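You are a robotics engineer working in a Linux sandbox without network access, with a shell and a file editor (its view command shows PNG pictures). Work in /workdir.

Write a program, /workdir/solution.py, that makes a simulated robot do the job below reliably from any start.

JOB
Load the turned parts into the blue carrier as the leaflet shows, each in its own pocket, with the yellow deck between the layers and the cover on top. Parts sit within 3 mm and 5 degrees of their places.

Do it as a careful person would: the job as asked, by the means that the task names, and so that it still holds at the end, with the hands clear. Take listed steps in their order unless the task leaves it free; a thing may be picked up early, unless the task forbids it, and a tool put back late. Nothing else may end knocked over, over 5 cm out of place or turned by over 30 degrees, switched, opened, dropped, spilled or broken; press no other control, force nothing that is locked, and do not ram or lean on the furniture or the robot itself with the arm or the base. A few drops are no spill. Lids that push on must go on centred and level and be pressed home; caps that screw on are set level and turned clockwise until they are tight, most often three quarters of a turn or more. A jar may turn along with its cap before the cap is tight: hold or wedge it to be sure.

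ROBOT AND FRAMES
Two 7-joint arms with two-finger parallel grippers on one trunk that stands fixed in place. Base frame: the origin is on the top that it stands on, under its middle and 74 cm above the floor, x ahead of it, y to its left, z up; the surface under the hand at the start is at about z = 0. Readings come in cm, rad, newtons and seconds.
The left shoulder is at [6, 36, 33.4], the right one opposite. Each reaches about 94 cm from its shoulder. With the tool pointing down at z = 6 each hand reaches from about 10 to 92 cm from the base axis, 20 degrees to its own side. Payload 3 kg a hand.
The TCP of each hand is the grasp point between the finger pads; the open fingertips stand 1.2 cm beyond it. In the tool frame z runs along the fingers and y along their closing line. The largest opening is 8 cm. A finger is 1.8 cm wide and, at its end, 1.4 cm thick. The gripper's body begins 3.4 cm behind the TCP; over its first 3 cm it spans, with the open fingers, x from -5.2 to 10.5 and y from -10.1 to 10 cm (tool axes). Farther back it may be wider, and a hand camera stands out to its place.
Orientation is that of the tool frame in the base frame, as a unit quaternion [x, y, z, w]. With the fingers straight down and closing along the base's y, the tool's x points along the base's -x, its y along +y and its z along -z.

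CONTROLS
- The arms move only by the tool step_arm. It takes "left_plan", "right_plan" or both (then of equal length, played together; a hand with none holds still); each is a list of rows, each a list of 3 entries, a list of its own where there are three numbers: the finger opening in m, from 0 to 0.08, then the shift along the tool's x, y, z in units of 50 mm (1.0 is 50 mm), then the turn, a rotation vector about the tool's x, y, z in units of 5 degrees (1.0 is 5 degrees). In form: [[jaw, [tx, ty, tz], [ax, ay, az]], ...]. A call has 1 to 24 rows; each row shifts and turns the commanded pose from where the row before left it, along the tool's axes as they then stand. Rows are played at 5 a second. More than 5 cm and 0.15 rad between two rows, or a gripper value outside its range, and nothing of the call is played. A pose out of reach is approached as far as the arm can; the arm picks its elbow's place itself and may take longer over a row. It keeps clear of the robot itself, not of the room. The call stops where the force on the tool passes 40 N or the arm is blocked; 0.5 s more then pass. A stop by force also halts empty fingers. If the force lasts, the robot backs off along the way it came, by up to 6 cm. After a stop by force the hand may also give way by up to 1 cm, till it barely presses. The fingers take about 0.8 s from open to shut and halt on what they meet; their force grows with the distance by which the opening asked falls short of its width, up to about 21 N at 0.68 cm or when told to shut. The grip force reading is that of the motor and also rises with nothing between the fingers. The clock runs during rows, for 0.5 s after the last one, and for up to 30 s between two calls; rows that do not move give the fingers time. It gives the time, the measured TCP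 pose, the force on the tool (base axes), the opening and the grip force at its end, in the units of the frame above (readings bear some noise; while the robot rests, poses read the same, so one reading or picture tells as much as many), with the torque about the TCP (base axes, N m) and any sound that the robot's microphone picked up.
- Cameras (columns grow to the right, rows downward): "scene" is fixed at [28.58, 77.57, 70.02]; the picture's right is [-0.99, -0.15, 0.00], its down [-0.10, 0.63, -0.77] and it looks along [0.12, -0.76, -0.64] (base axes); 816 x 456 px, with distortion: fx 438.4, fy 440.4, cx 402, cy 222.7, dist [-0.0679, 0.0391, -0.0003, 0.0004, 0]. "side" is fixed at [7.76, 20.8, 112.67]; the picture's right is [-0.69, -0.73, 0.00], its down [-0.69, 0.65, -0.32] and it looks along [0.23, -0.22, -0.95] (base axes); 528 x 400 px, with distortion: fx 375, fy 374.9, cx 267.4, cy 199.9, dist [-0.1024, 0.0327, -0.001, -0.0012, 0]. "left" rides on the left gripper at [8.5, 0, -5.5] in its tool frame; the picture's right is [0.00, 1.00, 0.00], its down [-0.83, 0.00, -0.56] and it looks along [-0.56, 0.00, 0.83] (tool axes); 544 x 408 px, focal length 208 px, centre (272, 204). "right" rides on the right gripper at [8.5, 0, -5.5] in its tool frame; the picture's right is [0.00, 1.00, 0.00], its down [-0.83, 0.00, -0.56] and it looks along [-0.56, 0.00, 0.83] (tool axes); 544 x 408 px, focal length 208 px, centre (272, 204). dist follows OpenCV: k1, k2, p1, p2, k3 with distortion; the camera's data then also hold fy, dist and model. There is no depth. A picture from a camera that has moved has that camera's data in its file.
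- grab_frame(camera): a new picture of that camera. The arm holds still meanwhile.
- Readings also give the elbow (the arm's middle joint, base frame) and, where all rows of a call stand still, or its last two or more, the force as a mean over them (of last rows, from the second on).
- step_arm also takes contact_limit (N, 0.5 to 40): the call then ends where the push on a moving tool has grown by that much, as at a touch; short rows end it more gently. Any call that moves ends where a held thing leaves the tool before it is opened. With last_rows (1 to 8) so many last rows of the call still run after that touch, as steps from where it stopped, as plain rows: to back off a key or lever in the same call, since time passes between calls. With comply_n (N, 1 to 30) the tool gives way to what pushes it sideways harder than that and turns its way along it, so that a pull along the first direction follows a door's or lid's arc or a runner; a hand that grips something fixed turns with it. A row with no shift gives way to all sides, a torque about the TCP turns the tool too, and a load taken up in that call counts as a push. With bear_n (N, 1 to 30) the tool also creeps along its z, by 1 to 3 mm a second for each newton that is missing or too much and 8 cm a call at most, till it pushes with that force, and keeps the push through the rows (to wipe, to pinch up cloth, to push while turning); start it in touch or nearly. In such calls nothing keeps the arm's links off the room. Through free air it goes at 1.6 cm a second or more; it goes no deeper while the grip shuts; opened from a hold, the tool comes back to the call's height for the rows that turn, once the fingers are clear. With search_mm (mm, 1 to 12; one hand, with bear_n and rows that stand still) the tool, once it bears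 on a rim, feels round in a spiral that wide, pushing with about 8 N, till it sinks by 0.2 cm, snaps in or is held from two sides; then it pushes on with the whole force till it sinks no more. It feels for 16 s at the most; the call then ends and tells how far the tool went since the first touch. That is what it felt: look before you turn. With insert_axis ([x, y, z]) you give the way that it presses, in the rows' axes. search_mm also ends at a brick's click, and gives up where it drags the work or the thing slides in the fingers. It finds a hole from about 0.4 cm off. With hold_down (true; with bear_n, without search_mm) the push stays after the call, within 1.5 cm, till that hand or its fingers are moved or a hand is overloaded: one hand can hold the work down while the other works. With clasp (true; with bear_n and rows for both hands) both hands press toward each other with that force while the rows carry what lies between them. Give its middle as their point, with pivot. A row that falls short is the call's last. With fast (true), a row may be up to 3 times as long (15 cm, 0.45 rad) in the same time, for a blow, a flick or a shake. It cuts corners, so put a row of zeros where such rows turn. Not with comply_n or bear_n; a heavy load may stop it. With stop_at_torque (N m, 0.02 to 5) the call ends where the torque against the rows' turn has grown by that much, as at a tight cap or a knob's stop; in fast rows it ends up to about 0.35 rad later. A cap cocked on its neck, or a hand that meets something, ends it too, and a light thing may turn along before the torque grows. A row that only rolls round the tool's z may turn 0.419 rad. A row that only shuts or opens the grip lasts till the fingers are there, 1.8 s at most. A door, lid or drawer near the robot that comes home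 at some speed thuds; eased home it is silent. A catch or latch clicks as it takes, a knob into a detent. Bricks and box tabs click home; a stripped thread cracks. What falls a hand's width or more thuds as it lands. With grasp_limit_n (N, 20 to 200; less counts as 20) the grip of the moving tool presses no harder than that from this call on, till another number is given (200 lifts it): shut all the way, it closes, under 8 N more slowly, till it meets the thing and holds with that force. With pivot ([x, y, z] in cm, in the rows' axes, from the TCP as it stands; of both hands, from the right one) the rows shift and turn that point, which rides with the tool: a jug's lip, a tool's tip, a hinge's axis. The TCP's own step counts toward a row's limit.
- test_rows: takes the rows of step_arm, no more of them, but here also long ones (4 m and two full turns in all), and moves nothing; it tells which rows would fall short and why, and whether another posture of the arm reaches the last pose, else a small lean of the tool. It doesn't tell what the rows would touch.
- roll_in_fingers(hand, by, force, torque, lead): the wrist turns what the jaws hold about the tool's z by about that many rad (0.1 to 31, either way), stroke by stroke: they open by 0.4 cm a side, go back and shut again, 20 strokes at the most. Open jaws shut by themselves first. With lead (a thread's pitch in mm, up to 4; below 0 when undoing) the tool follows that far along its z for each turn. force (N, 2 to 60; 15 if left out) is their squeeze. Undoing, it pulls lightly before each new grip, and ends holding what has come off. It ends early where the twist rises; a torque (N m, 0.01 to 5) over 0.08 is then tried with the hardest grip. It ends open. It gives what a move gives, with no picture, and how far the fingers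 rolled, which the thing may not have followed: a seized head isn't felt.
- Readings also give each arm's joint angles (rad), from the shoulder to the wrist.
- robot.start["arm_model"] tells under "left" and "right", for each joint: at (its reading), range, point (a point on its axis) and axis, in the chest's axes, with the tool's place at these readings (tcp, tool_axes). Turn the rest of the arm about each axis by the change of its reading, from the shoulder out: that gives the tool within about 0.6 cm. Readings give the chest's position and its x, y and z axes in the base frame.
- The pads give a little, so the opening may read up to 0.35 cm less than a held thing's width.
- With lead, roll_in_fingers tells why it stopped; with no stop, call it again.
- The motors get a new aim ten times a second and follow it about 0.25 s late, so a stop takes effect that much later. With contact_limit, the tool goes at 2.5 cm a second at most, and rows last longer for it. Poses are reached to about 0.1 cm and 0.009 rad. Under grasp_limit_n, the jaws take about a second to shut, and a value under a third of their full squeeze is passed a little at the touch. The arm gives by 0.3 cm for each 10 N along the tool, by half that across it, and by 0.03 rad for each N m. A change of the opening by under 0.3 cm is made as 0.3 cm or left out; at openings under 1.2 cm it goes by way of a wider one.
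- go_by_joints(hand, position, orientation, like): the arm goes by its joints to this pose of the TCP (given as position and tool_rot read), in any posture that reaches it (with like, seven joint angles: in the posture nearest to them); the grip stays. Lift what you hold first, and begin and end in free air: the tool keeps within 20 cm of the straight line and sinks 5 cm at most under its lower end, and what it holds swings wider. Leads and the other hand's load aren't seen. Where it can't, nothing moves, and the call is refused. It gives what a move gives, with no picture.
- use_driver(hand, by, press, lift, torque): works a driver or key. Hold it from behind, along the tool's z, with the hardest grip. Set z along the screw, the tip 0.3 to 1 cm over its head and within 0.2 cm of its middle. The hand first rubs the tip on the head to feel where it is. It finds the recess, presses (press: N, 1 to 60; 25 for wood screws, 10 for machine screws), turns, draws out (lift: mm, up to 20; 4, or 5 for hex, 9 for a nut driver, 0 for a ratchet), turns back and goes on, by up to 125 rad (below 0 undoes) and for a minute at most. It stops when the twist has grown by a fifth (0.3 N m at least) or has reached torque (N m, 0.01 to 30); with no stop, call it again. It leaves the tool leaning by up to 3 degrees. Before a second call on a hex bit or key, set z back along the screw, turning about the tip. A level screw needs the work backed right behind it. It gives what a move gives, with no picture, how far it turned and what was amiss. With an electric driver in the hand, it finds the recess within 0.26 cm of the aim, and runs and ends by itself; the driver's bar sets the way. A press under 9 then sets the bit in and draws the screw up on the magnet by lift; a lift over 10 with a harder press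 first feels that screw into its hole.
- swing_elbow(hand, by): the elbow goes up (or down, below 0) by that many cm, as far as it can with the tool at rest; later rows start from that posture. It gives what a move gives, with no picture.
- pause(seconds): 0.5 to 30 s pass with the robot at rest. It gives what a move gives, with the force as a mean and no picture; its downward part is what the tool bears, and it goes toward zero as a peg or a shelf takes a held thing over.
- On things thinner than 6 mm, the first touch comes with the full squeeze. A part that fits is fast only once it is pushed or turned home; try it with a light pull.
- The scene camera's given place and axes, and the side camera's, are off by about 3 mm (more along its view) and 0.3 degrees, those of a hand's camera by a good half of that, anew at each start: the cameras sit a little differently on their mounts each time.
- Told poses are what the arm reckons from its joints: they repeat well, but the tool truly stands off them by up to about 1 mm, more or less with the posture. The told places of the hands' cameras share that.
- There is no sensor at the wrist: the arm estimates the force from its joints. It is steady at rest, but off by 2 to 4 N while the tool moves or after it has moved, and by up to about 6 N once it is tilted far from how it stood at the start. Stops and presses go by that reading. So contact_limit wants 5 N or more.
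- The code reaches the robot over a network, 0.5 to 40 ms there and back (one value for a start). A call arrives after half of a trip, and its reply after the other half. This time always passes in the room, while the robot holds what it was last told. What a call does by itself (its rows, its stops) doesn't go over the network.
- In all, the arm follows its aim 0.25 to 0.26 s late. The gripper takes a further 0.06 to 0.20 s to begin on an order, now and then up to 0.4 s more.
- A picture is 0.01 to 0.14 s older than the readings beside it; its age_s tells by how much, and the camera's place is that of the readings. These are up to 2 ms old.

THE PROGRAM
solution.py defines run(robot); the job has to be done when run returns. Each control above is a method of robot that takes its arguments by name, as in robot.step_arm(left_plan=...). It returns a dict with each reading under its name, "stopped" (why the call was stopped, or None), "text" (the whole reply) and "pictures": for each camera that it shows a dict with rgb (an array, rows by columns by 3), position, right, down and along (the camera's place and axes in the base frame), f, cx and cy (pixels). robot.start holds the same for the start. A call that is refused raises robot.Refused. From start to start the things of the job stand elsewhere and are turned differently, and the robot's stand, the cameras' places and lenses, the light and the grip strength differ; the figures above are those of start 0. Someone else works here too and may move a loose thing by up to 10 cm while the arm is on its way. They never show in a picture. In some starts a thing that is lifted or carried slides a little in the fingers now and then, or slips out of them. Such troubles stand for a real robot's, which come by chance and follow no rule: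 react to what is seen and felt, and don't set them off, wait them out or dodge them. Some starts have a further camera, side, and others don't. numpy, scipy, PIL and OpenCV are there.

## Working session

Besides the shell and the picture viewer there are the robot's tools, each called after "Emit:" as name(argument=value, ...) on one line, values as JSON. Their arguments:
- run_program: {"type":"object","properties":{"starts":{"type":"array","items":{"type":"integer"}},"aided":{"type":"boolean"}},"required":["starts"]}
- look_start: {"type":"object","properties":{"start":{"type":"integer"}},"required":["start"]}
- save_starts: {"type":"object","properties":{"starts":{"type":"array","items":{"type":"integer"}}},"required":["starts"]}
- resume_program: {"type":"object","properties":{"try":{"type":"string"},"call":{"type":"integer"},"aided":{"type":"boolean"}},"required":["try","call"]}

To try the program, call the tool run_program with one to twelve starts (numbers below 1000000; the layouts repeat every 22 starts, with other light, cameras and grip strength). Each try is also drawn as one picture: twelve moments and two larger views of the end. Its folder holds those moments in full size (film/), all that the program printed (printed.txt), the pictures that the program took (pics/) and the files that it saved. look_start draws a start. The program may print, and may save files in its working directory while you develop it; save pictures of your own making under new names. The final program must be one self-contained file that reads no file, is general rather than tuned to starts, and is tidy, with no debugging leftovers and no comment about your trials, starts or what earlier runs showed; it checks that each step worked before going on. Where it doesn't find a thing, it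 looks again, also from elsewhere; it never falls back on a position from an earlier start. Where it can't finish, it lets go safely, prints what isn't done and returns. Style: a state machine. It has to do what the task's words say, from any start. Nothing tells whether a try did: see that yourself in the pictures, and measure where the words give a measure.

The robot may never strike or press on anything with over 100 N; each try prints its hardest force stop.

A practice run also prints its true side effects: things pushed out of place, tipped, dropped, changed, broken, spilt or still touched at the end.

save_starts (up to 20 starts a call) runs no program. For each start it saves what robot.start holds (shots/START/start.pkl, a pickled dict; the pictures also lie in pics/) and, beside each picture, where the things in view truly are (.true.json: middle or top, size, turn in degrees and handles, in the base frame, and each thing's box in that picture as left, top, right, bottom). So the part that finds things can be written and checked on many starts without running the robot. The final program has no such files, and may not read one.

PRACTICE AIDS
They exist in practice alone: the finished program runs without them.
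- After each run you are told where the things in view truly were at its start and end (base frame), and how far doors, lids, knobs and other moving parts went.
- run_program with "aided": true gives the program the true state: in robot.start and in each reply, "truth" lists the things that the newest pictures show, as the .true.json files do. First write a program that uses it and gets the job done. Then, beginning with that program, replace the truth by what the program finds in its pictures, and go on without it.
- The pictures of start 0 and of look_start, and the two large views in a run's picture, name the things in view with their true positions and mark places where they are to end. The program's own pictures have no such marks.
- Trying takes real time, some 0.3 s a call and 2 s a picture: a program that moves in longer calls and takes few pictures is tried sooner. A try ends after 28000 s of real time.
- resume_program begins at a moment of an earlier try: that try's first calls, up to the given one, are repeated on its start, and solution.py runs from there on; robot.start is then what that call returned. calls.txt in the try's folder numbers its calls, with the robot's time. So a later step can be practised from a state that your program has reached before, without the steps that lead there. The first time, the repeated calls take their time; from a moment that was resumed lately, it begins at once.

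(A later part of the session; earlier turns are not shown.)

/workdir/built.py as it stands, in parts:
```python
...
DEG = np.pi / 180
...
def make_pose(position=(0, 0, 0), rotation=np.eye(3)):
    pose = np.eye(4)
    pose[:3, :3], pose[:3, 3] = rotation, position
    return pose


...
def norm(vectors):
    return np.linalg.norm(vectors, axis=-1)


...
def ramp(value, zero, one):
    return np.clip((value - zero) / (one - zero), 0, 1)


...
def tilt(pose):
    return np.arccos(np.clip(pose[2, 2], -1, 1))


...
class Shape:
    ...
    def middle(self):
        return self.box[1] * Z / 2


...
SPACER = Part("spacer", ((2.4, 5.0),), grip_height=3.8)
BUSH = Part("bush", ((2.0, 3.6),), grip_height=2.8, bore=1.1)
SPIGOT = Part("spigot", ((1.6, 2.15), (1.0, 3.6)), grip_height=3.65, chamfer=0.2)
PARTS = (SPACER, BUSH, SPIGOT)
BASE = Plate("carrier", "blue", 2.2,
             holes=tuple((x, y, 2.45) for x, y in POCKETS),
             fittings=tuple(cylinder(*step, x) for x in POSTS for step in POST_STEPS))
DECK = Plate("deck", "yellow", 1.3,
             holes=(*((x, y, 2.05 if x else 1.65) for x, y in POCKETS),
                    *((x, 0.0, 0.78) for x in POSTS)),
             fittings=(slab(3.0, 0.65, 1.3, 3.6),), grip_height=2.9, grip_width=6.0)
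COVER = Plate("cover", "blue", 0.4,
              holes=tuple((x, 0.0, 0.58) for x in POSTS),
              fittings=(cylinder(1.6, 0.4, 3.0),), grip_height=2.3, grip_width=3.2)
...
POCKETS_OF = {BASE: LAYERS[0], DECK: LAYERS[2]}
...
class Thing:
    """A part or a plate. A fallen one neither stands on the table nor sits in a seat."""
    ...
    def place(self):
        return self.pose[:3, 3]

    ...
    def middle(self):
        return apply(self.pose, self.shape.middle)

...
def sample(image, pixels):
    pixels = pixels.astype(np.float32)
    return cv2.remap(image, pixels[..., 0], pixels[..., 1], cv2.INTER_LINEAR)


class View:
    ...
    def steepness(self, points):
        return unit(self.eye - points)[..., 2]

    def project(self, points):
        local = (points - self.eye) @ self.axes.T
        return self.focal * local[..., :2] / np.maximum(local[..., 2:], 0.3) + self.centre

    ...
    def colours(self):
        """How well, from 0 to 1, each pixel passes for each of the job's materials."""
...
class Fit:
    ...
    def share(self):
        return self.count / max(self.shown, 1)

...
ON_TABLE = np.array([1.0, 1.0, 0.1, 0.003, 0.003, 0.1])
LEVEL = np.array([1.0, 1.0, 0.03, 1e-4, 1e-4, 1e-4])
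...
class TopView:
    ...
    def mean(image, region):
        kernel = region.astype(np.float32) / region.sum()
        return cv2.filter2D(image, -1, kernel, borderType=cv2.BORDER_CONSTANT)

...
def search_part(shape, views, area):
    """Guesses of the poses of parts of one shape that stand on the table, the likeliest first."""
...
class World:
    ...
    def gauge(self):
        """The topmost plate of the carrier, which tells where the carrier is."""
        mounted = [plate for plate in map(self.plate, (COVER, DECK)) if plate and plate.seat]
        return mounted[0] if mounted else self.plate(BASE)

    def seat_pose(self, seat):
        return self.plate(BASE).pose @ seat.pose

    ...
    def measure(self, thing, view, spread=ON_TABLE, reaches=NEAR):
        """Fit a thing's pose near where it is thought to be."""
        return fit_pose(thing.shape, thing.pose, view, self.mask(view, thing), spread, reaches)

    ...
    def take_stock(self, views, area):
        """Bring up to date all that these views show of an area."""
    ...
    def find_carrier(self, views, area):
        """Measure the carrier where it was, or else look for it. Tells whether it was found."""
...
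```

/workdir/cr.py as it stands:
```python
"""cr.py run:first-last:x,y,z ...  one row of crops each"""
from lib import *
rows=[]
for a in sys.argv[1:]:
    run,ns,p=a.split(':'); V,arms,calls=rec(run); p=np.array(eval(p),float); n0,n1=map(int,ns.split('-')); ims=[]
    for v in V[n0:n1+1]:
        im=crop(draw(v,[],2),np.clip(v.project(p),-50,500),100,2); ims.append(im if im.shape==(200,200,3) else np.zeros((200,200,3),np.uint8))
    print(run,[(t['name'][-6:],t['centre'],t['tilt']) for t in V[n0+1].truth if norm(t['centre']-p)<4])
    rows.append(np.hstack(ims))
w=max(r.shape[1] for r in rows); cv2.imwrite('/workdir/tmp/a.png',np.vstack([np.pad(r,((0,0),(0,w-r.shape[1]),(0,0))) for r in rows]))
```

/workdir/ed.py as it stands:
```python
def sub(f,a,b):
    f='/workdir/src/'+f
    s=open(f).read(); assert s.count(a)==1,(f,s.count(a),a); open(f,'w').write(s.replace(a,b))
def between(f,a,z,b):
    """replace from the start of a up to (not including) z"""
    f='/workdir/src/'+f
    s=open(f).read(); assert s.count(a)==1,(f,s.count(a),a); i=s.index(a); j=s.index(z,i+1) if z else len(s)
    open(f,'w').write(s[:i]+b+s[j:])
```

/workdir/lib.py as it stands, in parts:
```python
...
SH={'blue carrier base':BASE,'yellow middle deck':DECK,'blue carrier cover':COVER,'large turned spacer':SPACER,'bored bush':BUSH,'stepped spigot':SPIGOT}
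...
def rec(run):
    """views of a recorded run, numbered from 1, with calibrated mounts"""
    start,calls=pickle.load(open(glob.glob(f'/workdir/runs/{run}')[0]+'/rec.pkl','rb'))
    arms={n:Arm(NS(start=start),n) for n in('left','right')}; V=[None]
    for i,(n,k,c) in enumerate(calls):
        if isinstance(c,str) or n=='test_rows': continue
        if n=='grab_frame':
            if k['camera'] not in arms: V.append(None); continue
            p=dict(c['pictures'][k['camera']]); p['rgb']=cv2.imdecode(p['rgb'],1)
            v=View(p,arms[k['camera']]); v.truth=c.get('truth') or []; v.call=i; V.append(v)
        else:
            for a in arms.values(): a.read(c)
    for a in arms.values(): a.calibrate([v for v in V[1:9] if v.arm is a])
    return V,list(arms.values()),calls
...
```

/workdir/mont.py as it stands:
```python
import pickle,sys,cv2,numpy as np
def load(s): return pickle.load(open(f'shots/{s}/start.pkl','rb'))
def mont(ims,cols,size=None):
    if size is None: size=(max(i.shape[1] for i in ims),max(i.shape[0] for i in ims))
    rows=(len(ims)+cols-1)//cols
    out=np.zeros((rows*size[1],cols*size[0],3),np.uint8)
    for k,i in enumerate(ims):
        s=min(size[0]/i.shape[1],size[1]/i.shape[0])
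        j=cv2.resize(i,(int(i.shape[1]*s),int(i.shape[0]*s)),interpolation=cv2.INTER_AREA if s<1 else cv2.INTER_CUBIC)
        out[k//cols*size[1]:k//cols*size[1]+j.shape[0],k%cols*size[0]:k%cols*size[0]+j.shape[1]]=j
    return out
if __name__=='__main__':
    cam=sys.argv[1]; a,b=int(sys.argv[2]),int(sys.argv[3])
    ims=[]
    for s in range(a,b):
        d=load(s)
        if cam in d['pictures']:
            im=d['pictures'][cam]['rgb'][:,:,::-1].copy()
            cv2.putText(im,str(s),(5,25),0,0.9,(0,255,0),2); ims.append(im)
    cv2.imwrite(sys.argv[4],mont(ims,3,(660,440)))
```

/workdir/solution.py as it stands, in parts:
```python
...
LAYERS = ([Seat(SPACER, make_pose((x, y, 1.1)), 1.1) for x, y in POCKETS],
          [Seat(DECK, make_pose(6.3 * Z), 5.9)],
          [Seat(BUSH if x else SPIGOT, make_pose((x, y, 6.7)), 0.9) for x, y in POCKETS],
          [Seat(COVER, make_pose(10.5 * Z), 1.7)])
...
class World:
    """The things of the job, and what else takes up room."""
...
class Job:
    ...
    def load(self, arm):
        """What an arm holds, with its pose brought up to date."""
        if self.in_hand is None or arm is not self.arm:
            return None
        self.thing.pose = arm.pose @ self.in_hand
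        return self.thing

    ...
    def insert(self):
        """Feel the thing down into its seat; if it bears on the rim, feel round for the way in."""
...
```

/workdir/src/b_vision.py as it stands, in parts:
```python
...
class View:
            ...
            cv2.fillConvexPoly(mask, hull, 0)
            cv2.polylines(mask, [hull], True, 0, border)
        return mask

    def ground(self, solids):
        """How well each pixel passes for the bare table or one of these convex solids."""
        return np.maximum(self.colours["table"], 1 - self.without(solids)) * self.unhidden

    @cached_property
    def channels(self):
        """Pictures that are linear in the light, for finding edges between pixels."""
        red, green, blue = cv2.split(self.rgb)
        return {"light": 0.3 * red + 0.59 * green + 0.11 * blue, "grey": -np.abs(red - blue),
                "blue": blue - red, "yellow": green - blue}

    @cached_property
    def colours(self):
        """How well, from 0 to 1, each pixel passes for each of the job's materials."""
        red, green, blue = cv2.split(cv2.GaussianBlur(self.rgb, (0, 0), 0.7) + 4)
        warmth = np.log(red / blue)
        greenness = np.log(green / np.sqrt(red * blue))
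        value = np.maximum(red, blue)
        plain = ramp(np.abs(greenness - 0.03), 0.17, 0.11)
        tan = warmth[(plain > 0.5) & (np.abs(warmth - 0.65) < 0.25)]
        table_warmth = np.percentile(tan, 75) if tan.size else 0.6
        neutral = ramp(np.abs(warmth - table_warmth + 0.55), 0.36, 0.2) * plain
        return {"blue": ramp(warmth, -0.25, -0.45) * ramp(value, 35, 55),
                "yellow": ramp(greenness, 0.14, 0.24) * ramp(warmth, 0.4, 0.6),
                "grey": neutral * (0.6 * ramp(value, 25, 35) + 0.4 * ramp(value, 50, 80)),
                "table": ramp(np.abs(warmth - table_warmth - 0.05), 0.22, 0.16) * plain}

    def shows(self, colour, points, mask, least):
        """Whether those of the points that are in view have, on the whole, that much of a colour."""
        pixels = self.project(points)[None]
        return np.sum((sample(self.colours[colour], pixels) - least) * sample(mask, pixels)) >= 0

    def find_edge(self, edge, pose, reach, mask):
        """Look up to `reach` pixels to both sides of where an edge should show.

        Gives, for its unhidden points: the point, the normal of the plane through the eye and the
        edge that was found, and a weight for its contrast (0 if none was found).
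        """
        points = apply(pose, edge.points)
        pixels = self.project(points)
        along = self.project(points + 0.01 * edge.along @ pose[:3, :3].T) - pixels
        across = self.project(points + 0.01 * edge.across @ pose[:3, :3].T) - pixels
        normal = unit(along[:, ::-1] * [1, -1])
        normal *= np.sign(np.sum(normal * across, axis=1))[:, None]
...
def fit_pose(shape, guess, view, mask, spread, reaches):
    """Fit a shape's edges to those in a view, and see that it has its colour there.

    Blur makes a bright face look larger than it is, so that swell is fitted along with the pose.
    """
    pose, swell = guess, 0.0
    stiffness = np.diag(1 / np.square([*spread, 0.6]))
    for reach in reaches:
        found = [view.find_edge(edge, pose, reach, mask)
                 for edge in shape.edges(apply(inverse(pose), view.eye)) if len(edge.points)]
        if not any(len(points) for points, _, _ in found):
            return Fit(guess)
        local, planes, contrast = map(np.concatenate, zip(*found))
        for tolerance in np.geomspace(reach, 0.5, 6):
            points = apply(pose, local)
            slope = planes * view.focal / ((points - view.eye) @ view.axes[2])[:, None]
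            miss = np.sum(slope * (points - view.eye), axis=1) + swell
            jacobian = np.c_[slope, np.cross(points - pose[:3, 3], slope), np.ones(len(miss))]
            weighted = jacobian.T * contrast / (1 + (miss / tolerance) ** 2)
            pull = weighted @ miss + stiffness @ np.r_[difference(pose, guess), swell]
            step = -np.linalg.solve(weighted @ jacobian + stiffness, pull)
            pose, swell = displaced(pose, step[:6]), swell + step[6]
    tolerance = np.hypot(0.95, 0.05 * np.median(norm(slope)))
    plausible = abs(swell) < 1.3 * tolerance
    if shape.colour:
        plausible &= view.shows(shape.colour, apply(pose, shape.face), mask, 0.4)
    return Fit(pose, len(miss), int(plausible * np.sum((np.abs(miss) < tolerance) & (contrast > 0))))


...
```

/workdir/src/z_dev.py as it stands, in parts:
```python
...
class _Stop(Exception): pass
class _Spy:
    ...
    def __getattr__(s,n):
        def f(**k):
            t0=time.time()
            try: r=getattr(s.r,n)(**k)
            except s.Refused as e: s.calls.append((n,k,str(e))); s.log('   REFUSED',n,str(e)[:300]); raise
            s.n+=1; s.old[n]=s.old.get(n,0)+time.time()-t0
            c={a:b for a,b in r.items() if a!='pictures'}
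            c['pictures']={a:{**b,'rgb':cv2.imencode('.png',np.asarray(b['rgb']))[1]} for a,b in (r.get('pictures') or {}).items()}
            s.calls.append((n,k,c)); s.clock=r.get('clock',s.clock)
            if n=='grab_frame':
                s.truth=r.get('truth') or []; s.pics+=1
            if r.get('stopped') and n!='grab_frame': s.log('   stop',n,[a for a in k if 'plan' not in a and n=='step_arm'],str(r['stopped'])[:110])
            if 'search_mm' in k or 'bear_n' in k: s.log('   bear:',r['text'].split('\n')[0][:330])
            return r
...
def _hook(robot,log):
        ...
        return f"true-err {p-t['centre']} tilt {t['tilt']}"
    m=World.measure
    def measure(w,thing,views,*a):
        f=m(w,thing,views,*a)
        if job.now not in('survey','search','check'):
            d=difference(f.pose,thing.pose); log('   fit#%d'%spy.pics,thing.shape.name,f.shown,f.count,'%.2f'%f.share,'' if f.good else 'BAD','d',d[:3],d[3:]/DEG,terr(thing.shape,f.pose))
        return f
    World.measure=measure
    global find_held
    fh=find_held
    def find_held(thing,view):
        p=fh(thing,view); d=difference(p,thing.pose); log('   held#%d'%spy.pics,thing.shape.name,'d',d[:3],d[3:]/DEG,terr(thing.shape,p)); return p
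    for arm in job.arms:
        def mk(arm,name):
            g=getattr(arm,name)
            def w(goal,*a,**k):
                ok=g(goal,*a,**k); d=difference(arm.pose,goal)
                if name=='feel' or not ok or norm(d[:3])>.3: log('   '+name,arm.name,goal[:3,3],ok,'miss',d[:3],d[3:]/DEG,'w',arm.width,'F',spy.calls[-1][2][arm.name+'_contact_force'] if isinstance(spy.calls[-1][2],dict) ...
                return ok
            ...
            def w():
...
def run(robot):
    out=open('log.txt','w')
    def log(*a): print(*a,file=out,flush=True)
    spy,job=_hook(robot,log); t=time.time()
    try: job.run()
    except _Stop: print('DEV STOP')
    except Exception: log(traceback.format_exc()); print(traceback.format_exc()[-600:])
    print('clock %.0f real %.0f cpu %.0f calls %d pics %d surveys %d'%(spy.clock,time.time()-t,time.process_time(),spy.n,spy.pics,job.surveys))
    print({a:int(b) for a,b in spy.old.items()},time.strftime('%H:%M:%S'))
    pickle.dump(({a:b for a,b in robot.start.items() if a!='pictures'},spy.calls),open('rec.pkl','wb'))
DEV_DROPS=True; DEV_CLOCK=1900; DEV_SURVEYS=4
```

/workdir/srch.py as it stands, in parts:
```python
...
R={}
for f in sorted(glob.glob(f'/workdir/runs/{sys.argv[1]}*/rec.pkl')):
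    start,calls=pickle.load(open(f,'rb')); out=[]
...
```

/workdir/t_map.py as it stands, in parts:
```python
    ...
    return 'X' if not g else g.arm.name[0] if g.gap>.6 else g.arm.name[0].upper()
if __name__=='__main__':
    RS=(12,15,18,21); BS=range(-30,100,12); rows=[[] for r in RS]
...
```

View /workdir/tmp/a.png

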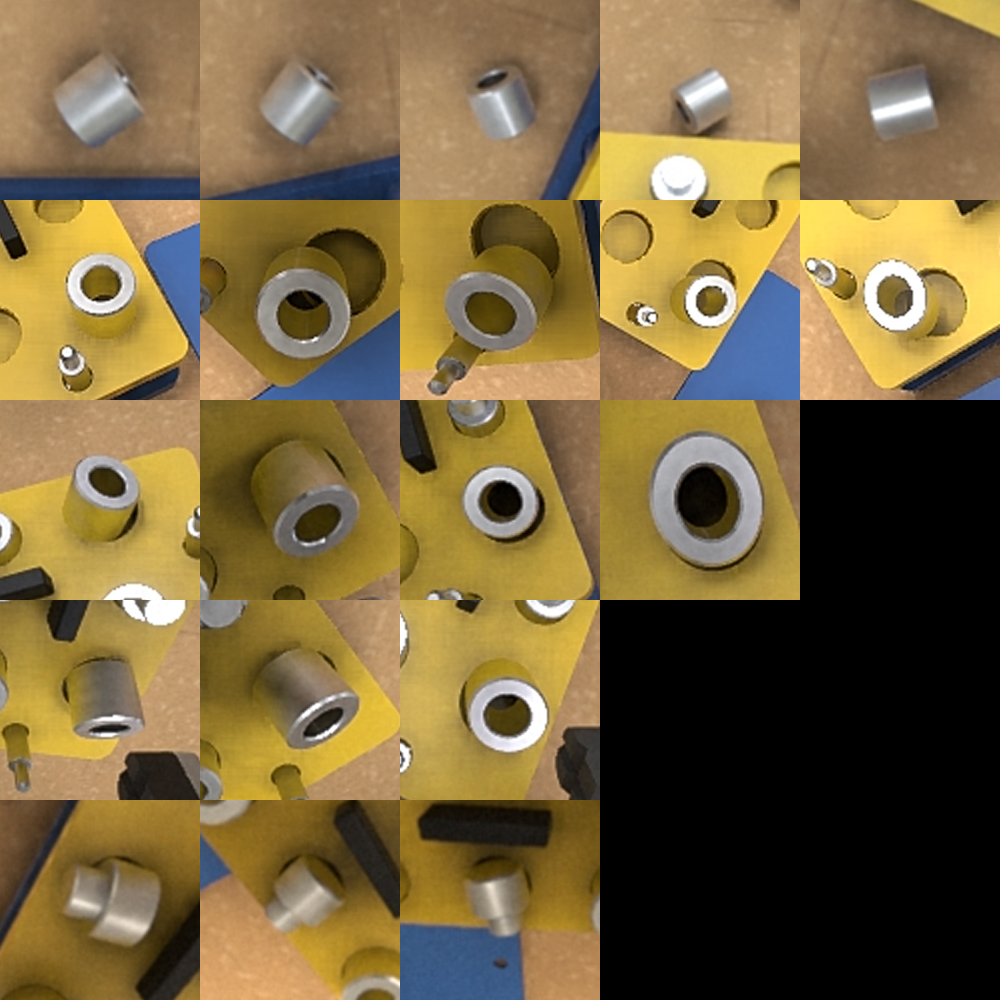

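```bash
cd /workdir && ls runs/016_start150 runs/016_start150/pics | head -14; cp solution.py tmp/sol016.py; cat > replay.py <<'E'
"""replay.py module run... : dumps (things before, view numbers, area) of each take_stock"""
import sys,pickle,glob,cv2,numpy as np,importlib,os
sys.path.insert(0,'/workdir/tmp')
def one(run):
    S=importlib.import_module(sys.argv[1]); S=importlib.reload(S)
    start,calls=pickle.load(open(run+'/rec.pkl','rb'))
    start['pictures']={'scene':{'rgb':cv2.imread(run+'/pics/000_scene.png')}}
    class R:
        class Refused(Exception): pass
        i=0
        def __getattr__(s,n):
            def f(**k):
                if R.i>=len(calls) or calls[R.i][0]!=n: raise S._Stop()
                c=calls[R.i][2]; R.i+=1
                if isinstance(c,str): raise R.Refused(c)
                return {**c,'pictures':{a:{**b,'rgb':cv2.imdecode(b['rgb'],1)} for a,b in c['pictures'].items()}}
            return f
    r=R(); r.start=start; spy,job=S._hook(r,lambda *a:None); out=[]; ts=S.World.take_stock
    def take(w,views,area):
        seats=[s for l in S.LAYERS for s in l]
        out.append((job.now,list(range(spy.pics-len(views)+1,spy.pics+1)),area,[(t.shape.name,t.pose,seats.index(t.seat) if t.seat else None,t.fallen) for t in w.things])); ts(w,views,area)
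    S.World.take_stock=take
    try: job.run()
    except S._Stop: pass
    pickle.dump(out,open(run+'/stock.pkl','wb')); print(run,R.i,len(calls),len(out),flush=True)
from multiprocessing import Pool
with Pool(2,maxtasksperchild=1) as P: P.map(one,sys.argv[2:],1)
E
python - <<'E'
from ed import *
sub('z_dev.py',"    global find_held\n","""    ts=World.take_stock; job.stock=[]; seats=[s for l in LAYERS for s in l]
    def take(w,views,area):
        job.stock.append((job.now,list(range(spy.pics-len(views)+1,spy.pics+1)),area,[(t.shape.name,t.pose,seats.index(t.seat) if t.seat else None,t.fallen) for t in w.things])); ts(w,views,area)
    World.take_stock=take
    global find_held
""")
sub('z_dev.py',"    pickle.dump(({a:b","    pickle.dump(job.stock,open('stock.pkl','wb'))\n    pickle.dump(({a:b")
E
export OMP_NUM_THREADS=1 OPENBLAS_NUM_THREADS=1; timeout 570 python replay.py sol016 runs/016_*
```

```text
runs/016_start150:
calls.txt
film
film.png
log.txt
pics
printed.txt
rec.pkl
solution.py

runs/016_start150/pics:
000_left.json
000_left.png
000_right.json
The carrier is loaded and covered.
runs/016_start132 627 627 10
Not done. Not seen in the carrier: spigot, cover
runs/016_start133 845 845 21
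The carrier is loaded and covered.
runs/016_start135 645 645 10
Not done. Not seen in the carrier: spacer, deck, bush, bush, spigot, spigot, bush, bush, cover
runs/016_start137 331 331 6
runs/016_start136 752 752 26
Not done. Not seen in the carrier: spacer, deck, bush, bush, spigot, spigot, bush, bush, cover
runs/016_start138 389 389 7
The carrier is loaded and covered.
runs/016_start139 637 637 10
The carrier is loaded and covered.
runs/016_start144 553 553 8
Not done. Not seen in the carrier: bush, cover
runs/016_start142 623 623 14
```

```bash
cd /workdir && export OMP_NUM_THREADS=1 OPENBLAS_NUM_THREADS=1; ls runs/016_*/stock.pkl | wc -l; timeout 570 python replay.py sol016 runs/016_start146 runs/016_start147 runs/016_start150 | tail -3; cat > t_rec.py <<'E'
"""t_rec.py run[:pic,pic] ... : re-does each take_stock and compares with the truth"""
from lib import *
from multiprocessing import Pool
SEATS=[s for l in LAYERS for s in l]; BYNAME={s.name:s for s in(*PARTS,BASE,DECK,COVER)}
def cases(a):
    run,_,only=a.partition(':'); V,arms,calls=rec(run)
    for st,ns,area,things in pickle.load(open(f'/workdir/runs/{run}/stock.pkl','rb')):
        if not ns or only and str(ns[0]-1) not in only.split(','): continue
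        W=World(arms); W.things=[Thing(BYNAME[n],p,None if s is None else SEATS[s],f) for n,p,s,f in things]
        yield f'{run[-3:]} {st[:2]}#{ns[0]-1}',W,[V[n] for n in ns],area
def kind(t,W):
    sh=SH[t['name']]; up=t['tilt']<5 or t['tilt']>175 and sh is not SPIGOT; p=np.array(t['centre'])-sh.middle
    if up and abs(p[2])<.15: return 'stand'
    if up and any(s.shape is sh and norm(W.seat_pose(s)[:3,3]-p)<.55 for s in SEATS): return 'seat'
    return 'fallen'
def one(a):
    out=[]
    for tag,W,vs,area in cases(a):
        t0=time.time(); W.take_stock(vs,area); T=[]; msg=[]
        for t in [t for v in vs[::-1] for t in v.truth if SH.get(t['name']) in PARTS]:
            if not any(u['name']==t['name'] and norm(np.subtract(u['centre'],t['centre']))<2 for u in T): T.append(t)
        for t in T:
            k=kind(t,W); c=[x for x in W.things if x.shape is SH[t['name']] and norm(x.middle-t['centre'])<2]
            e='none' if not c else 'seat' if c[0].seat else 'fallen' if c[0].fallen else 'stand'
            if e!=k: msg.append(f"!{SH[t['name']].name}{t['centre']}t{t['tilt']} {k}->{e}")
            elif k=='fallen': msg.append('ok %s t%d/%d d%.1f %s'%(c[0].shape.name,t['tilt'],tilt(c[0].pose)/DEG,norm(c[0].middle-t['centre']),getattr(c[0],'note','')))
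        for x in W.things:
            if x.fallen and x.shape in PARTS and not any(SH[t['name']] is x.shape and norm(x.middle-t['centre'])<2 for t in T): msg.append(f'!ghost {x.shape.name}{x.middle.round(0)} {getattr(x,"note","")}')
        if msg: out.append(f'{tag} {len(W.things)} '+'; '.join(msg))
    return out
if __name__=='__main__':
    A=[x for a in sys.argv[1:] for x in ([a] if ':' in a else [f.split('/')[-1] for f in sorted(glob.glob('/workdir/runs/'+a))])]
    with Pool(2) as P:
        for o in P.imap(one,A):
            for l in o: print(l)
E
python - <<'E'
from t_rec import *
for a,sh,p in(('016_start136:78,82',BUSH,(18.4,-8.9,0)),('016_start150:62',BUSH,(33.2,68.2,0)),('016_start142:75,91,94',BUSH,(27.5,-2.8,6.7)),('016_start133:108,138,141',SPIGOT,(35.5,10,6.7)),('016_start147:56,68',SPIGOT,None)):
    for tag,W,vs,area in cases(a):
        if p is None: t=[t for v in vs for t in v.truth if t['tilt']>20 and 'spig' in t['name']][0]; print(t); p=(*t['centre'][:2],0)
        P=make_pose(p)
        if not p[2]: P=min(search_part(sh,vs,area),key=lambda q:norm(q[:3,3]-p))
        W.things=[t for t in W.things if norm(t.place-p)>2]
        print(tag,P[:2,3],*['s%.2f d%.0f %d/%d %s'%(v.steepness(P[:3,3]),norm(v.eye-p),f.count,f.shown,(f.pose-P)[:2,3].round(2)) for v in sorted(vs,key=lambda v:-v.steepness(P[:3,3]))[:3] for f in [W.measure(Thing(sh,P),v)]],sep=' | ')
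E
```

```text
9
Not done. Not seen in the carrier: spacer, deck, bush, bush, spigot, spigot, bush, bush, cover
runs/016_start146 591 591 17
runs/016_start150 554 554 12
136 se#78 | [18.521 -8.887] | s0.96 d28 32/48 [-0.02 -0.26] | s0.89 d30 35/48 [ 0.2  -0.17] | s0.88 d36 26/48 [-0.11  0.28]
136 se#82 | [18.321 -8.887] | s0.96 d28 24/48 [ 0.09 -0.23] | s0.90 d30 35/48 [ 0.41 -0.19] | s0.88 d36 26/48 [0.03 0.27]
150 se#62 | [33.07 68.21] | s0.96 d29 26/48 [-0.01  0.26] | s0.96 d29 24/48 [-0.16 -0.08] | s0.87 d37 32/48 [0.18 0.41]
142 se#75 | [27.5 -2.8] | s0.95 d22 28/48 [-0.1  0.5] | s0.91 d28 41/48 [-0.08  0.23] | s0.88 d29 27/48 [-0.46  0.33]
142 ch#91 | [27.5 -2.8] | s0.98 d26 43/48 [-0.42  0.5 ] | s0.84 d25 28/48 [-0.27  0.29] | s0.74 d28 23/48 [-0.15  0.22]
142 su#94 | [27.5 -2.8] | s0.99 d36 46/48 [-0.12  0.66] | s0.97 d37 48/48 [0.03 0.47] | s0.85 d40 22/48 [-0.41  0.45]
133 se#108 | [35.5 10. ] | s0.93 d27 24/33 [0.29 0.26] | s0.86 d24 30/58 [-0.05 -0.09] | s0.82 d30 31/63 [-0.28  0.18]
133 ch#138 | [35.5 10. ] | s0.96 d22 10/34 [ 0.14 -0.11] | s0.88 d24 21/53 [0.31 0.05] | s0.83 d25 33/63 [ 0.52 -0.19]
133 su#141 | [35.5 10. ] | s0.96 d35 14/35 [ 0.02 -0.28] | s0.94 d37 29/34 [0.28 0.04] | s0.88 d40 29/44 [0.21 0.03]
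{'name': 'stepped spigot', 'centre': [19.6, 2.6, 1.8], 'size': [3.2, 3.2, 3.6], 'yaw': -110.0, 'tilt': 180, 'foot_top_z': [0.0, 3.6]}
147 se#56 | [19.73  2.5 ] | s0.98 d28 40/40 [-0.04  0.29] | s0.94 d29 34/34 [ 0.25 -0.27] | s0.85 d38 40/57 [-0.92 -0.26]
147 se#68 | [19.835  2.434] | s0.94 d29 33/33 [0.3  0.41] | s0.89 d36 12/26 [0.16 0.14] | s0.88 d31 32/47 [-0.07 -0.67]
```

```bash
cd /workdir && export OMP_NUM_THREADS=1 OPENBLAS_NUM_THREADS=1; python - <<'E'
import glob,re,numpy as np
R={}
for f in glob.glob('runs/01[56]_*/log.txt'):
    for l in open(f):
        if re.match('[A-Z_]+ t=',l): st=l.split()[0]
        m=re.match(r'   fit#(\d+) (spacer|bush|spigot) (\d+) (\d+) (\S+) .*true-err \[(.*)\] tilt (\d+)',l)
        if m and np.linalg.norm(np.array(m[6].split(),float))<.5 and m[7] in('0','1','180') and not(m[7]=='180' and m[2]=='spigot'): R.setdefault((st,m[2]),[]).append(float(m[5]))
for k in sorted(R): print(k,len(R[k]),sorted(R[k])[:9])
E
cat > t_share.py <<'E'
from t_rec import *
def stat(a):
    out=[]
    for tag,W,vs,area in cases(a):
        W.take_stock(vs,area); T=[t for v in vs for t in v.truth]
        for x in W.things:
            if x.shape in PARTS and not x.fallen and (not x.seat or x.seat in POCKETS_OF.get(W.gauge().shape,())) and np.all((area[0]<x.place[:2])&(x.place[:2]<area[1])):
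                if not any(SH.get(t['name']) is x.shape and norm(x.middle-t['centre'])<.6 and t['tilt']%180<3 for t in T): continue
                fs=[W.measure(x,v,LEVEL if x.seat else ON_TABLE) for v in sorted(vs,key=lambda v:-v.steepness(x.place))[:3] if v.steepness(x.place)>.55]
                out.append((tag,x.shape.name,bool(x.seat),x.place[:2].round(),[(f.count,f.shown,round(norm((f.pose-x.pose)[:3,3]),2)) for f in fs]))
    return out
with Pool(2) as P: O=sum(P.map(stat,[f.split('/')[-1] for f in sorted(glob.glob('runs/016_*'))]),[])
pickle.dump(O,open('tmp/share.pkl','wb'))
for seat in(0,1):
  for nm in('spacer','bush','spigot'):
    S=[(np.mean(sorted([c/s for c,s,_ in o[4] if s>=25])[-2:]),max(o[4],key=lambda f:f[0]**2/max(f[1],1))[2]) for o in O if o[1]==nm and o[2]==seat and any(s>=25 for c,s,_ in o[4])]; S=np.array(S)
    print(seat,nm,len(S),np.percentile(S[:,0],[0,1,2,5,10,25]).round(2),'miss',np.percentile(S[:,1],[50,90,99,100]))
E
python t_share.py
```

```text
('APPROACH', 'bush') 106 [0.9, 0.92, 0.92, 0.92, 0.94, 0.94, 0.94, 0.96, 0.96]
('APPROACH', 'spacer') 194 [0.79, 0.79, 0.79, 0.83, 0.85, 0.85, 0.88, 0.9, 0.9]
('APPROACH', 'spigot') 56 [0.97, 0.97, 1.0, 1.0, 1.0, 1.0, 1.0, 1.0, 1.0]
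('GRASP', 'bush') 97 [0.58, 0.6, 0.71, 0.75, 0.75, 0.77, 0.79, 0.81, 0.83]
('GRASP', 'spacer') 173 [0.71, 0.74, 0.75, 0.77, 0.79, 0.8, 0.81, 0.83, 0.83]
('GRASP', 'spigot') 55 [0.82, 0.82, 0.82, 0.83, 0.84, 0.85, 0.86, 0.87, 0.87]
('RELEASE', 'bush') 74 [0.83, 0.92, 0.94, 0.96, 0.96, 0.96, 0.98, 0.98, 0.98]
('RELEASE', 'spacer') 141 [0.0, 0.0, 0.42, 0.77, 0.81, 0.81, 0.83, 0.85, 0.85]
('RELEASE', 'spigot') 36 [0.79, 0.8, 0.83, 0.86, 0.86, 0.86, 0.86, 0.87, 0.88]
('SET_DOWN', 'bush') 18 [0.94, 0.98, 0.98, 1.0, 1.0, 1.0, 1.0, 1.0, 1.0]
('SET_DOWN', 'spacer') 29 [0.9, 0.94, 0.96, 0.98, 0.98, 0.98, 0.98, 0.98, 1.0]
('SET_DOWN', 'spigot') 14 [1.0, 1.0, 1.0, 1.0, 1.0, 1.0, 1.0, 1.0, 1.0]
0 spacer 131 [0.91 0.92 0.95 0.97 1.   1.  ] miss [0.01 0.19 0.41 0.46]
0 bush 176 [0.91 0.96 0.97 0.99 1.   1.  ] miss [0.07  0.225 0.383 0.39 ]Traceback (most recent call last):
  File "/workdir/t_share.py", line 17, in <module>
    print(seat,nm,len(S),np.percentile(S[:,0],[0,1,2,5,10,25]).round(2),'miss',np.percentile(S[:,1],[50,90,99,100]))
                                       ~^^^^^
IndexError: too many indices for array: array is 1-dimensional, but 2 were indexed
```

```bash
cd /workdir && export OMP_NUM_THREADS=1 OPENBLAS_NUM_THREADS=1; sed -i "s/norm(x.middle-t\['centre'\])<.6/norm(x.place+x.shape.height\/2*Z-t['centre'])<.6/" t_share.py; sed -i "s/p=np.array(t\['centre'\])-sh.middle/p=np.array(t['centre'])-sh.height\/2*Z/" t_rec.py; python t_share.py; grep -B4 -A1 -E "fit#[0-9]+ spacer [0-9]+ [0-9]+ 0.(00|42) BAD" runs/016_start1{33,46}/log.txt | grep -A3 RELEASE | cut -c24-170
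```

```text
0 spacer 131 [0.91 0.92 0.95 0.97 1.   1.  ] miss [0.01 0.19 0.41 0.46]
0 bush 176 [0.91 0.96 0.97 0.99 1.   1.  ] miss [0.07  0.225 0.383 0.39 ]
0 spigot 92 [0.79 0.81 0.85 0.88 0.92 0.97] miss [0.1   0.336 0.865 0.91 ]
1 spacer 172 [0.44 0.47 0.47 0.85 0.88 0.94] miss [0.1   0.22  0.372 0.47 ]
1 bush 161 [0.83 0.89 0.93 0.93 0.95 0.99] miss [0.09  0.22  0.334 0.41 ]
1 spigot 84 [0.87 0.88 0.89 0.91 0.94 0.95] miss [0.12  0.217 0.327 0.46 ]
xt-RELEASE t=417 call 282 pic 55
xt-   fit#56 carrier 98 97 0.99  d [-0.01 -0.03 -0.01] [-0.03 -0.   -0.02] true-err [-0.06 -0.09 -0.02] tilt 0
xt:   fit#56 spacer 48 0 0.00 BAD d [0.06 0.11 0.01] [ 0.  0. -0.] true-err [ 0.02 -0.08 -0.04] tilt 0
xt-SEARCH t=421 call 287 pic 56

xt-RELEASE t=485 call 334 pic 67
xt-   fit#68 carrier 70 70 1.00  d [-0.01 -0.05 -0.01] [-0.01  0.01 -0.04] true-err [-0.08 -0.05 -0.02] tilt 0
xt:   fit#68 spacer 48 20 0.42 BAD d [-0.21  0.15  0.  ] [ 0. -0. -0.] true-err [-0.28  0.08 -0.04] tilt 0
xt-SEARCH t=490 call 339 pic 68

xt-RELEASE t=534 call 356 pic 73
xt-   fit#74 carrier 84 84 1.00  d [-0.02  0.02 -0.01] [ 0.01  0.01 -0.07] true-err [ 0.04 -0.01 -0.08] tilt 0
xt:   fit#74 spacer 48 0 0.00 BAD d [ 0.01 -0.13  0.  ] [-0.  0.  0.] true-err [ 0.07 -0.04 -0.11] tilt 0
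xt-SEARCH t=538 call 361 pic 74
```

```bash
cd /workdir && python - <<'E'
import pickle,numpy as np
O=pickle.load(open('tmp/share.pkl','rb'))
for o in O:
    s=sorted([c/s for c,s,_ in o[4] if s>=25])[-2:]
    if s and np.mean(s)<.8: print(o[0],o[1],o[3],[f[:2] for f in o[4]])
E
python cr.py 016_start133:56-59:27.5,2.8,6 016_start133:68-71:27.5,10,6 016_start146:74-77:27.5,2.8,6 | cut -c1-200
```

```text
133 se#31 spacer [27. 10.] [(0, 48), (0, 48), (44, 48)]
133 se#56 spacer [27. 10.] [(0, 48), (0, 48), (45, 48)]
133 se#56 spacer [27. 17.] [(0, 48), (46, 48), (0, 48)]
133 se#60 spacer [35.  3.] [(0, 48), (48, 48), (15, 16)]
133 se#68 spacer [35.  3.] [(0, 48), (0, 5), (29, 31)]
146 su#46 spigot [ 17. -26.] [(34, 43), (0, 0), (0, 0)]
146 su#108 spacer [27.  3.] [(0, 48), (42, 48), (13, 13)]
016_start133 []
016_start133 [('spacer', [27.5, 10.1, 3.6], 0)]
016_start146 [('spacer', [27.5, 2.7, 3.6], 0)]
```

View /workdir/tmp/a.png

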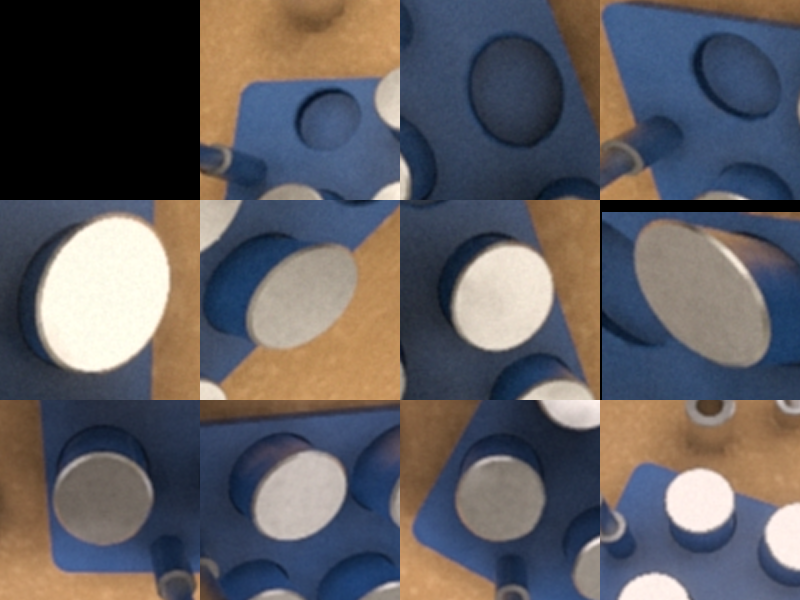

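```bash
cd /workdir && export OMP_NUM_THREADS=1 OPENBLAS_NUM_THREADS=1; cat > t_col.py <<'E'
from lib import *
from multiprocessing import Pool
def one(run):
    V,arms,calls=rec(run); R=[]
    for v in V[1::2]:
        red, green, blue = cv2.split(cv2.GaussianBlur(v.rgb, (0, 0), 0.7) + 4); warmth = np.log(red / blue); gr = np.log(green / np.sqrt(red * blue))
        tan = warmth[(np.abs(gr-.03)<.14) & (np.abs(warmth - 0.65) < 0.25)]; tw=np.percentile(tan,75) if tan.size else .6
        for t in v.truth:
            if t['name'].endswith('spacer') and t['tilt']%180<3 and t['centre'][2]<4 and not any(u['name'].endswith('deck') and u['centre'][2]>3 for u in v.truth):
                p=SPACER.face+t['centre']-2.5*Z; px=v.project(p)[None]
                if v.steepness(p[0])>.55 and sample(v.unhidden,px).min()>.5:
                    w=sample(warmth,px)
                    if w.std()<.05 and -.2<w.mean()<.45: R.append((tw,w.mean(),sample(gr,px).mean(),sample(v.colours['grey'],px).mean(),np.percentile(tan,5)))
    R=np.array(R); return f"{run[-3:]} tw {np.percentile(R[:,0],[0,50,100]).round(2)} tan5 {np.median(R[:,4]):.2f} face {np.percentile(R[:,1],[0,50,100]).round(2)} diff {np.percentile(R[:,0]-R[:,1],[0,10,100]).round(2)} grey {np.percentile(R[:,3],[0,10]).round(2)}"
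with Pool(2) as P: print(*P.map(one,[f.split('/')[-1] for f in sorted(glob.glob('runs/01[56]_*'))]),sep='\n')
E
python t_col.py
```

```text
110 tw [0.53 0.54 0.62] tan5 0.48 face [-0.05 -0.02  0.06] diff [0.48 0.53 0.61] grey [0.8 1. ]
115 tw [0.6  0.62 0.69] tan5 0.54 face [0.   0.05 0.15] diff [0.52 0.53 0.68] grey [0.9 1. ]
120 tw [0.53 0.55 0.59] tan5 0.49 face [-0.08 -0.02  0.07] diff [0.49 0.55 0.62] grey [0.82 1.  ]
121 tw [0.42 0.43 0.46] tan5 0.40 face [-0.19 -0.13 -0.06] diff [0.49 0.53 0.62] grey [0.79 1.  ]
122 tw [0.54 0.56 0.66] tan5 0.48 face [-0.04  0.01  0.45] diff [0.18 0.53 0.65] grey [0.11 1.  ]
123 tw [0.48 0.49 0.52] tan5 0.43 face [-0.1  -0.06  0.  ] diff [0.48 0.51 0.59] grey [0.99 1.  ]
124 tw [0.54 0.55 0.58] tan5 0.48 face [-0.06 -0.02  0.05] diff [0.52 0.54 0.62] grey [0.84 1.  ]
125 tw [0.52 0.54 0.59] tan5 0.47 face [-0.11 -0.06  0.06] diff [0.52 0.53 0.65] grey [0.61 1.  ]
126 tw [0.56 0.58 0.61] tan5 0.50 face [-0.04 -0.01  0.09] diff [0.48 0.56 0.62] grey [0.93 1.  ]
127 tw [0.5  0.55 0.56] tan5 0.47 face [-0.09 -0.01  0.07] diff [0.49 0.52 0.6 ] grey [0.74 1.  ]
128 tw [0.56 0.64 0.66] tan5 0.53 face [-0.05  0.02  0.14] diff [0.51 0.54 0.65] grey [0.72 1.  ]
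129 tw [0.52 0.62 0.64] tan5 0.54 face [-0.08  0.    0.12] diff [0.51 0.55 0.62] grey [0.95 1.  ]
132 tw [0.59 0.61 0.76] tan5 0.52 face [-0.02  0.01  0.24] diff [0.52 0.55 0.73] grey [1. 1.]
133 tw [0.58 0.73 0.76] tan5 0.49 face [-0.02  0.1   0.23] diff [0.51 0.54 0.72] grey [1. 1.]
135 tw [0.58 0.6  0.68] tan5 0.53 face [-0.08  0.    0.13] diff [0.51 0.55 0.68] grey [0.93 1.  ]
136 tw [0.52 0.58 0.6 ] tan5 0.50 face [-0.06 -0.    0.05] diff [0.53 0.54 0.62] grey [0.97 1.  ]
137 tw [0.5  0.53 0.67] tan5 0.46 face [-0.08  0.    0.14] diff [0.51 0.51 0.64] grey [0.97 1.  ]
138 tw [0.63 0.63 0.68] tan5 0.55 face [-0.01  0.04  0.12] diff [0.51 0.55 0.68] grey [0.82 1.  ]
139 tw [0.51 0.53 0.6 ] tan5 0.45 face [-0.09 -0.04  0.08] diff [0.51 0.55 0.63] grey [0.92 1.  ]
142 tw [0.56 0.6  0.62] tan5 0.51 face [-0.03 -0.    0.07] diff [0.5  0.55 0.63] grey [1. 1.]
144 tw [0.57 0.58 0.63] tan5 0.51 face [-0.04  0.    0.07] diff [0.51 0.54 0.63] grey [0.61 1.  ]
146 tw [0.56 0.67 0.69] tan5 0.52 face [-0.03  0.08  0.16] diff [0.52 0.55 0.66] grey [0.94 1.  ]
147 tw [0.45 0.47 0.5 ] tan5 0.42 face [-0.1  -0.05  0.  ] diff [0.45 0.48 0.59] grey [0.66 1.  ]
150 tw [0.56 0.59 0.61] tan5 0.52 face [-0.04  0.01  0.11] diff [0.49 0.53 0.6 ] grey [0.74 1.  ]
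```

```bash
cd /workdir && export OMP_NUM_THREADS=1 OPENBLAS_NUM_THREADS=1; python - <<'E'
from ed import *
between('b_vision.py','''    @cached_property
    def channels''','    def shows(','''    @cached_property
    def hues(self):
        """Each pixel's warmth, greenness and value."""
        red, green, blue = cv2.split(cv2.GaussianBlur(self.rgb, (0, 0), 0.7) + 4)
        return np.log(red / blue), np.log(green / np.sqrt(red * blue)), np.maximum(red, blue)

    @cached_property
    def cast(self):
        """How warm a neutral grey looks in this picture, going by the table's tan."""
        warmth, greenness, _ = self.hues
        tan = warmth[(np.abs(greenness - 0.03) < 0.14) & (np.abs(warmth - 0.62) < 0.28)]
        return float(np.percentile(tan, 75)) - 0.55 if tan.size else 0.0

    @cached_property
    def channels(self):
        """Pictures that are linear in the light, for finding edges between pixels."""
        red, green, blue = cv2.split(self.rgb)
        return {"light": 0.3 * red + 0.59 * green + 0.11 * blue,
                "grey": -np.abs(red - (1 + self.cast) * blue), "blue": blue - red, "yellow": green - blue}

    @cached_property
    def colours(self):
        """How well, from 0 to 1, each pixel passes for each of the job's materials."""
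        warmth, greenness, value = self.hues
        plain = ramp(np.abs(greenness - 0.03), 0.17, 0.11)
        neutral = ramp(np.abs(warmth - self.cast), 0.36, 0.2) * plain
        return {"blue": ramp(warmth, -0.25, -0.45) * ramp(value, 35, 55),
                "yellow": ramp(greenness, 0.14, 0.24) * ramp(warmth, 0.4, 0.6),
                "grey": neutral * (0.6 * ramp(value, 25, 35) + 0.4 * ramp(value, 50, 80)),
                "table": ramp(np.abs(warmth - self.cast - 0.6), 0.22, 0.16) * plain}

''')
sub('b_vision.py','''    plausible = abs(swell)''','''    view.swell = swell / tolerance  # DEV
    plausible = abs(swell)''')
E
cat > t_swell.py <<'E'
from t_rec import *
def stat(a):
    out=[]
    for tag,W,vs,area in cases(a):
        if not W.gauge(): continue
        W.find_carrier(vs,area); T=[t for v in vs for t in v.truth]
        for x in W.things:
            if x.shape in PARTS and not x.fallen and (not x.seat or x.seat in POCKETS_OF.get(W.gauge().shape,())):
                if not any(SH.get(t['name']) is x.shape and norm(x.place+x.shape.height/2*Z-t['centre'])<.6 and t['tilt']<3 for t in T): continue
                for v in vs:
                    if v.steepness(x.place)>.7:
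                        f=W.measure(x,v,LEVEL if x.seat else ON_TABLE)
                        if f.shown>=30: out.append((a[-3:],x.shape.name,bool(x.seat),v.swell,f.share))
    return out
with Pool(2) as P: O=sum(P.map(stat,[f.split('/')[-1] for f in sorted(glob.glob('runs/016_*'))]),[])
for seat in(0,1):
  for nm in('spacer','bush','spigot'):
    S=np.array([o[3:] for o in O if o[1]==nm and o[2]==seat]); print(seat,nm,len(S),np.percentile(S[:,0],[0,2,50,98,100]).round(2),np.percentile(S[:,1],[0,1,3,10]).round(2))
E
python t_swell.py
```

```text
0 spacer 71 [-0.24 -0.06  0.25  0.58  0.6 ] [0.77 0.89 0.96 0.98]
0 bush 260 [-0.3  -0.08  0.17  0.69  0.98] [0.93 0.95 0.98 1.  ]
0 spigot 151 [-0.09 -0.07  0.2   0.8   0.88] [0.79 0.83 0.84 0.9 ]
1 spacer 486 [0.04 0.2  0.61 1.17 1.3 ] [0.71 0.79 0.83 0.88]
1 bush 410 [0.02 0.08 0.35 0.6  0.75] [0.85 0.92 0.94 0.96]
1 spigot 224 [-0.07  0.11  0.32  0.71  0.78] [0.82 0.84 0.85 0.87]
```

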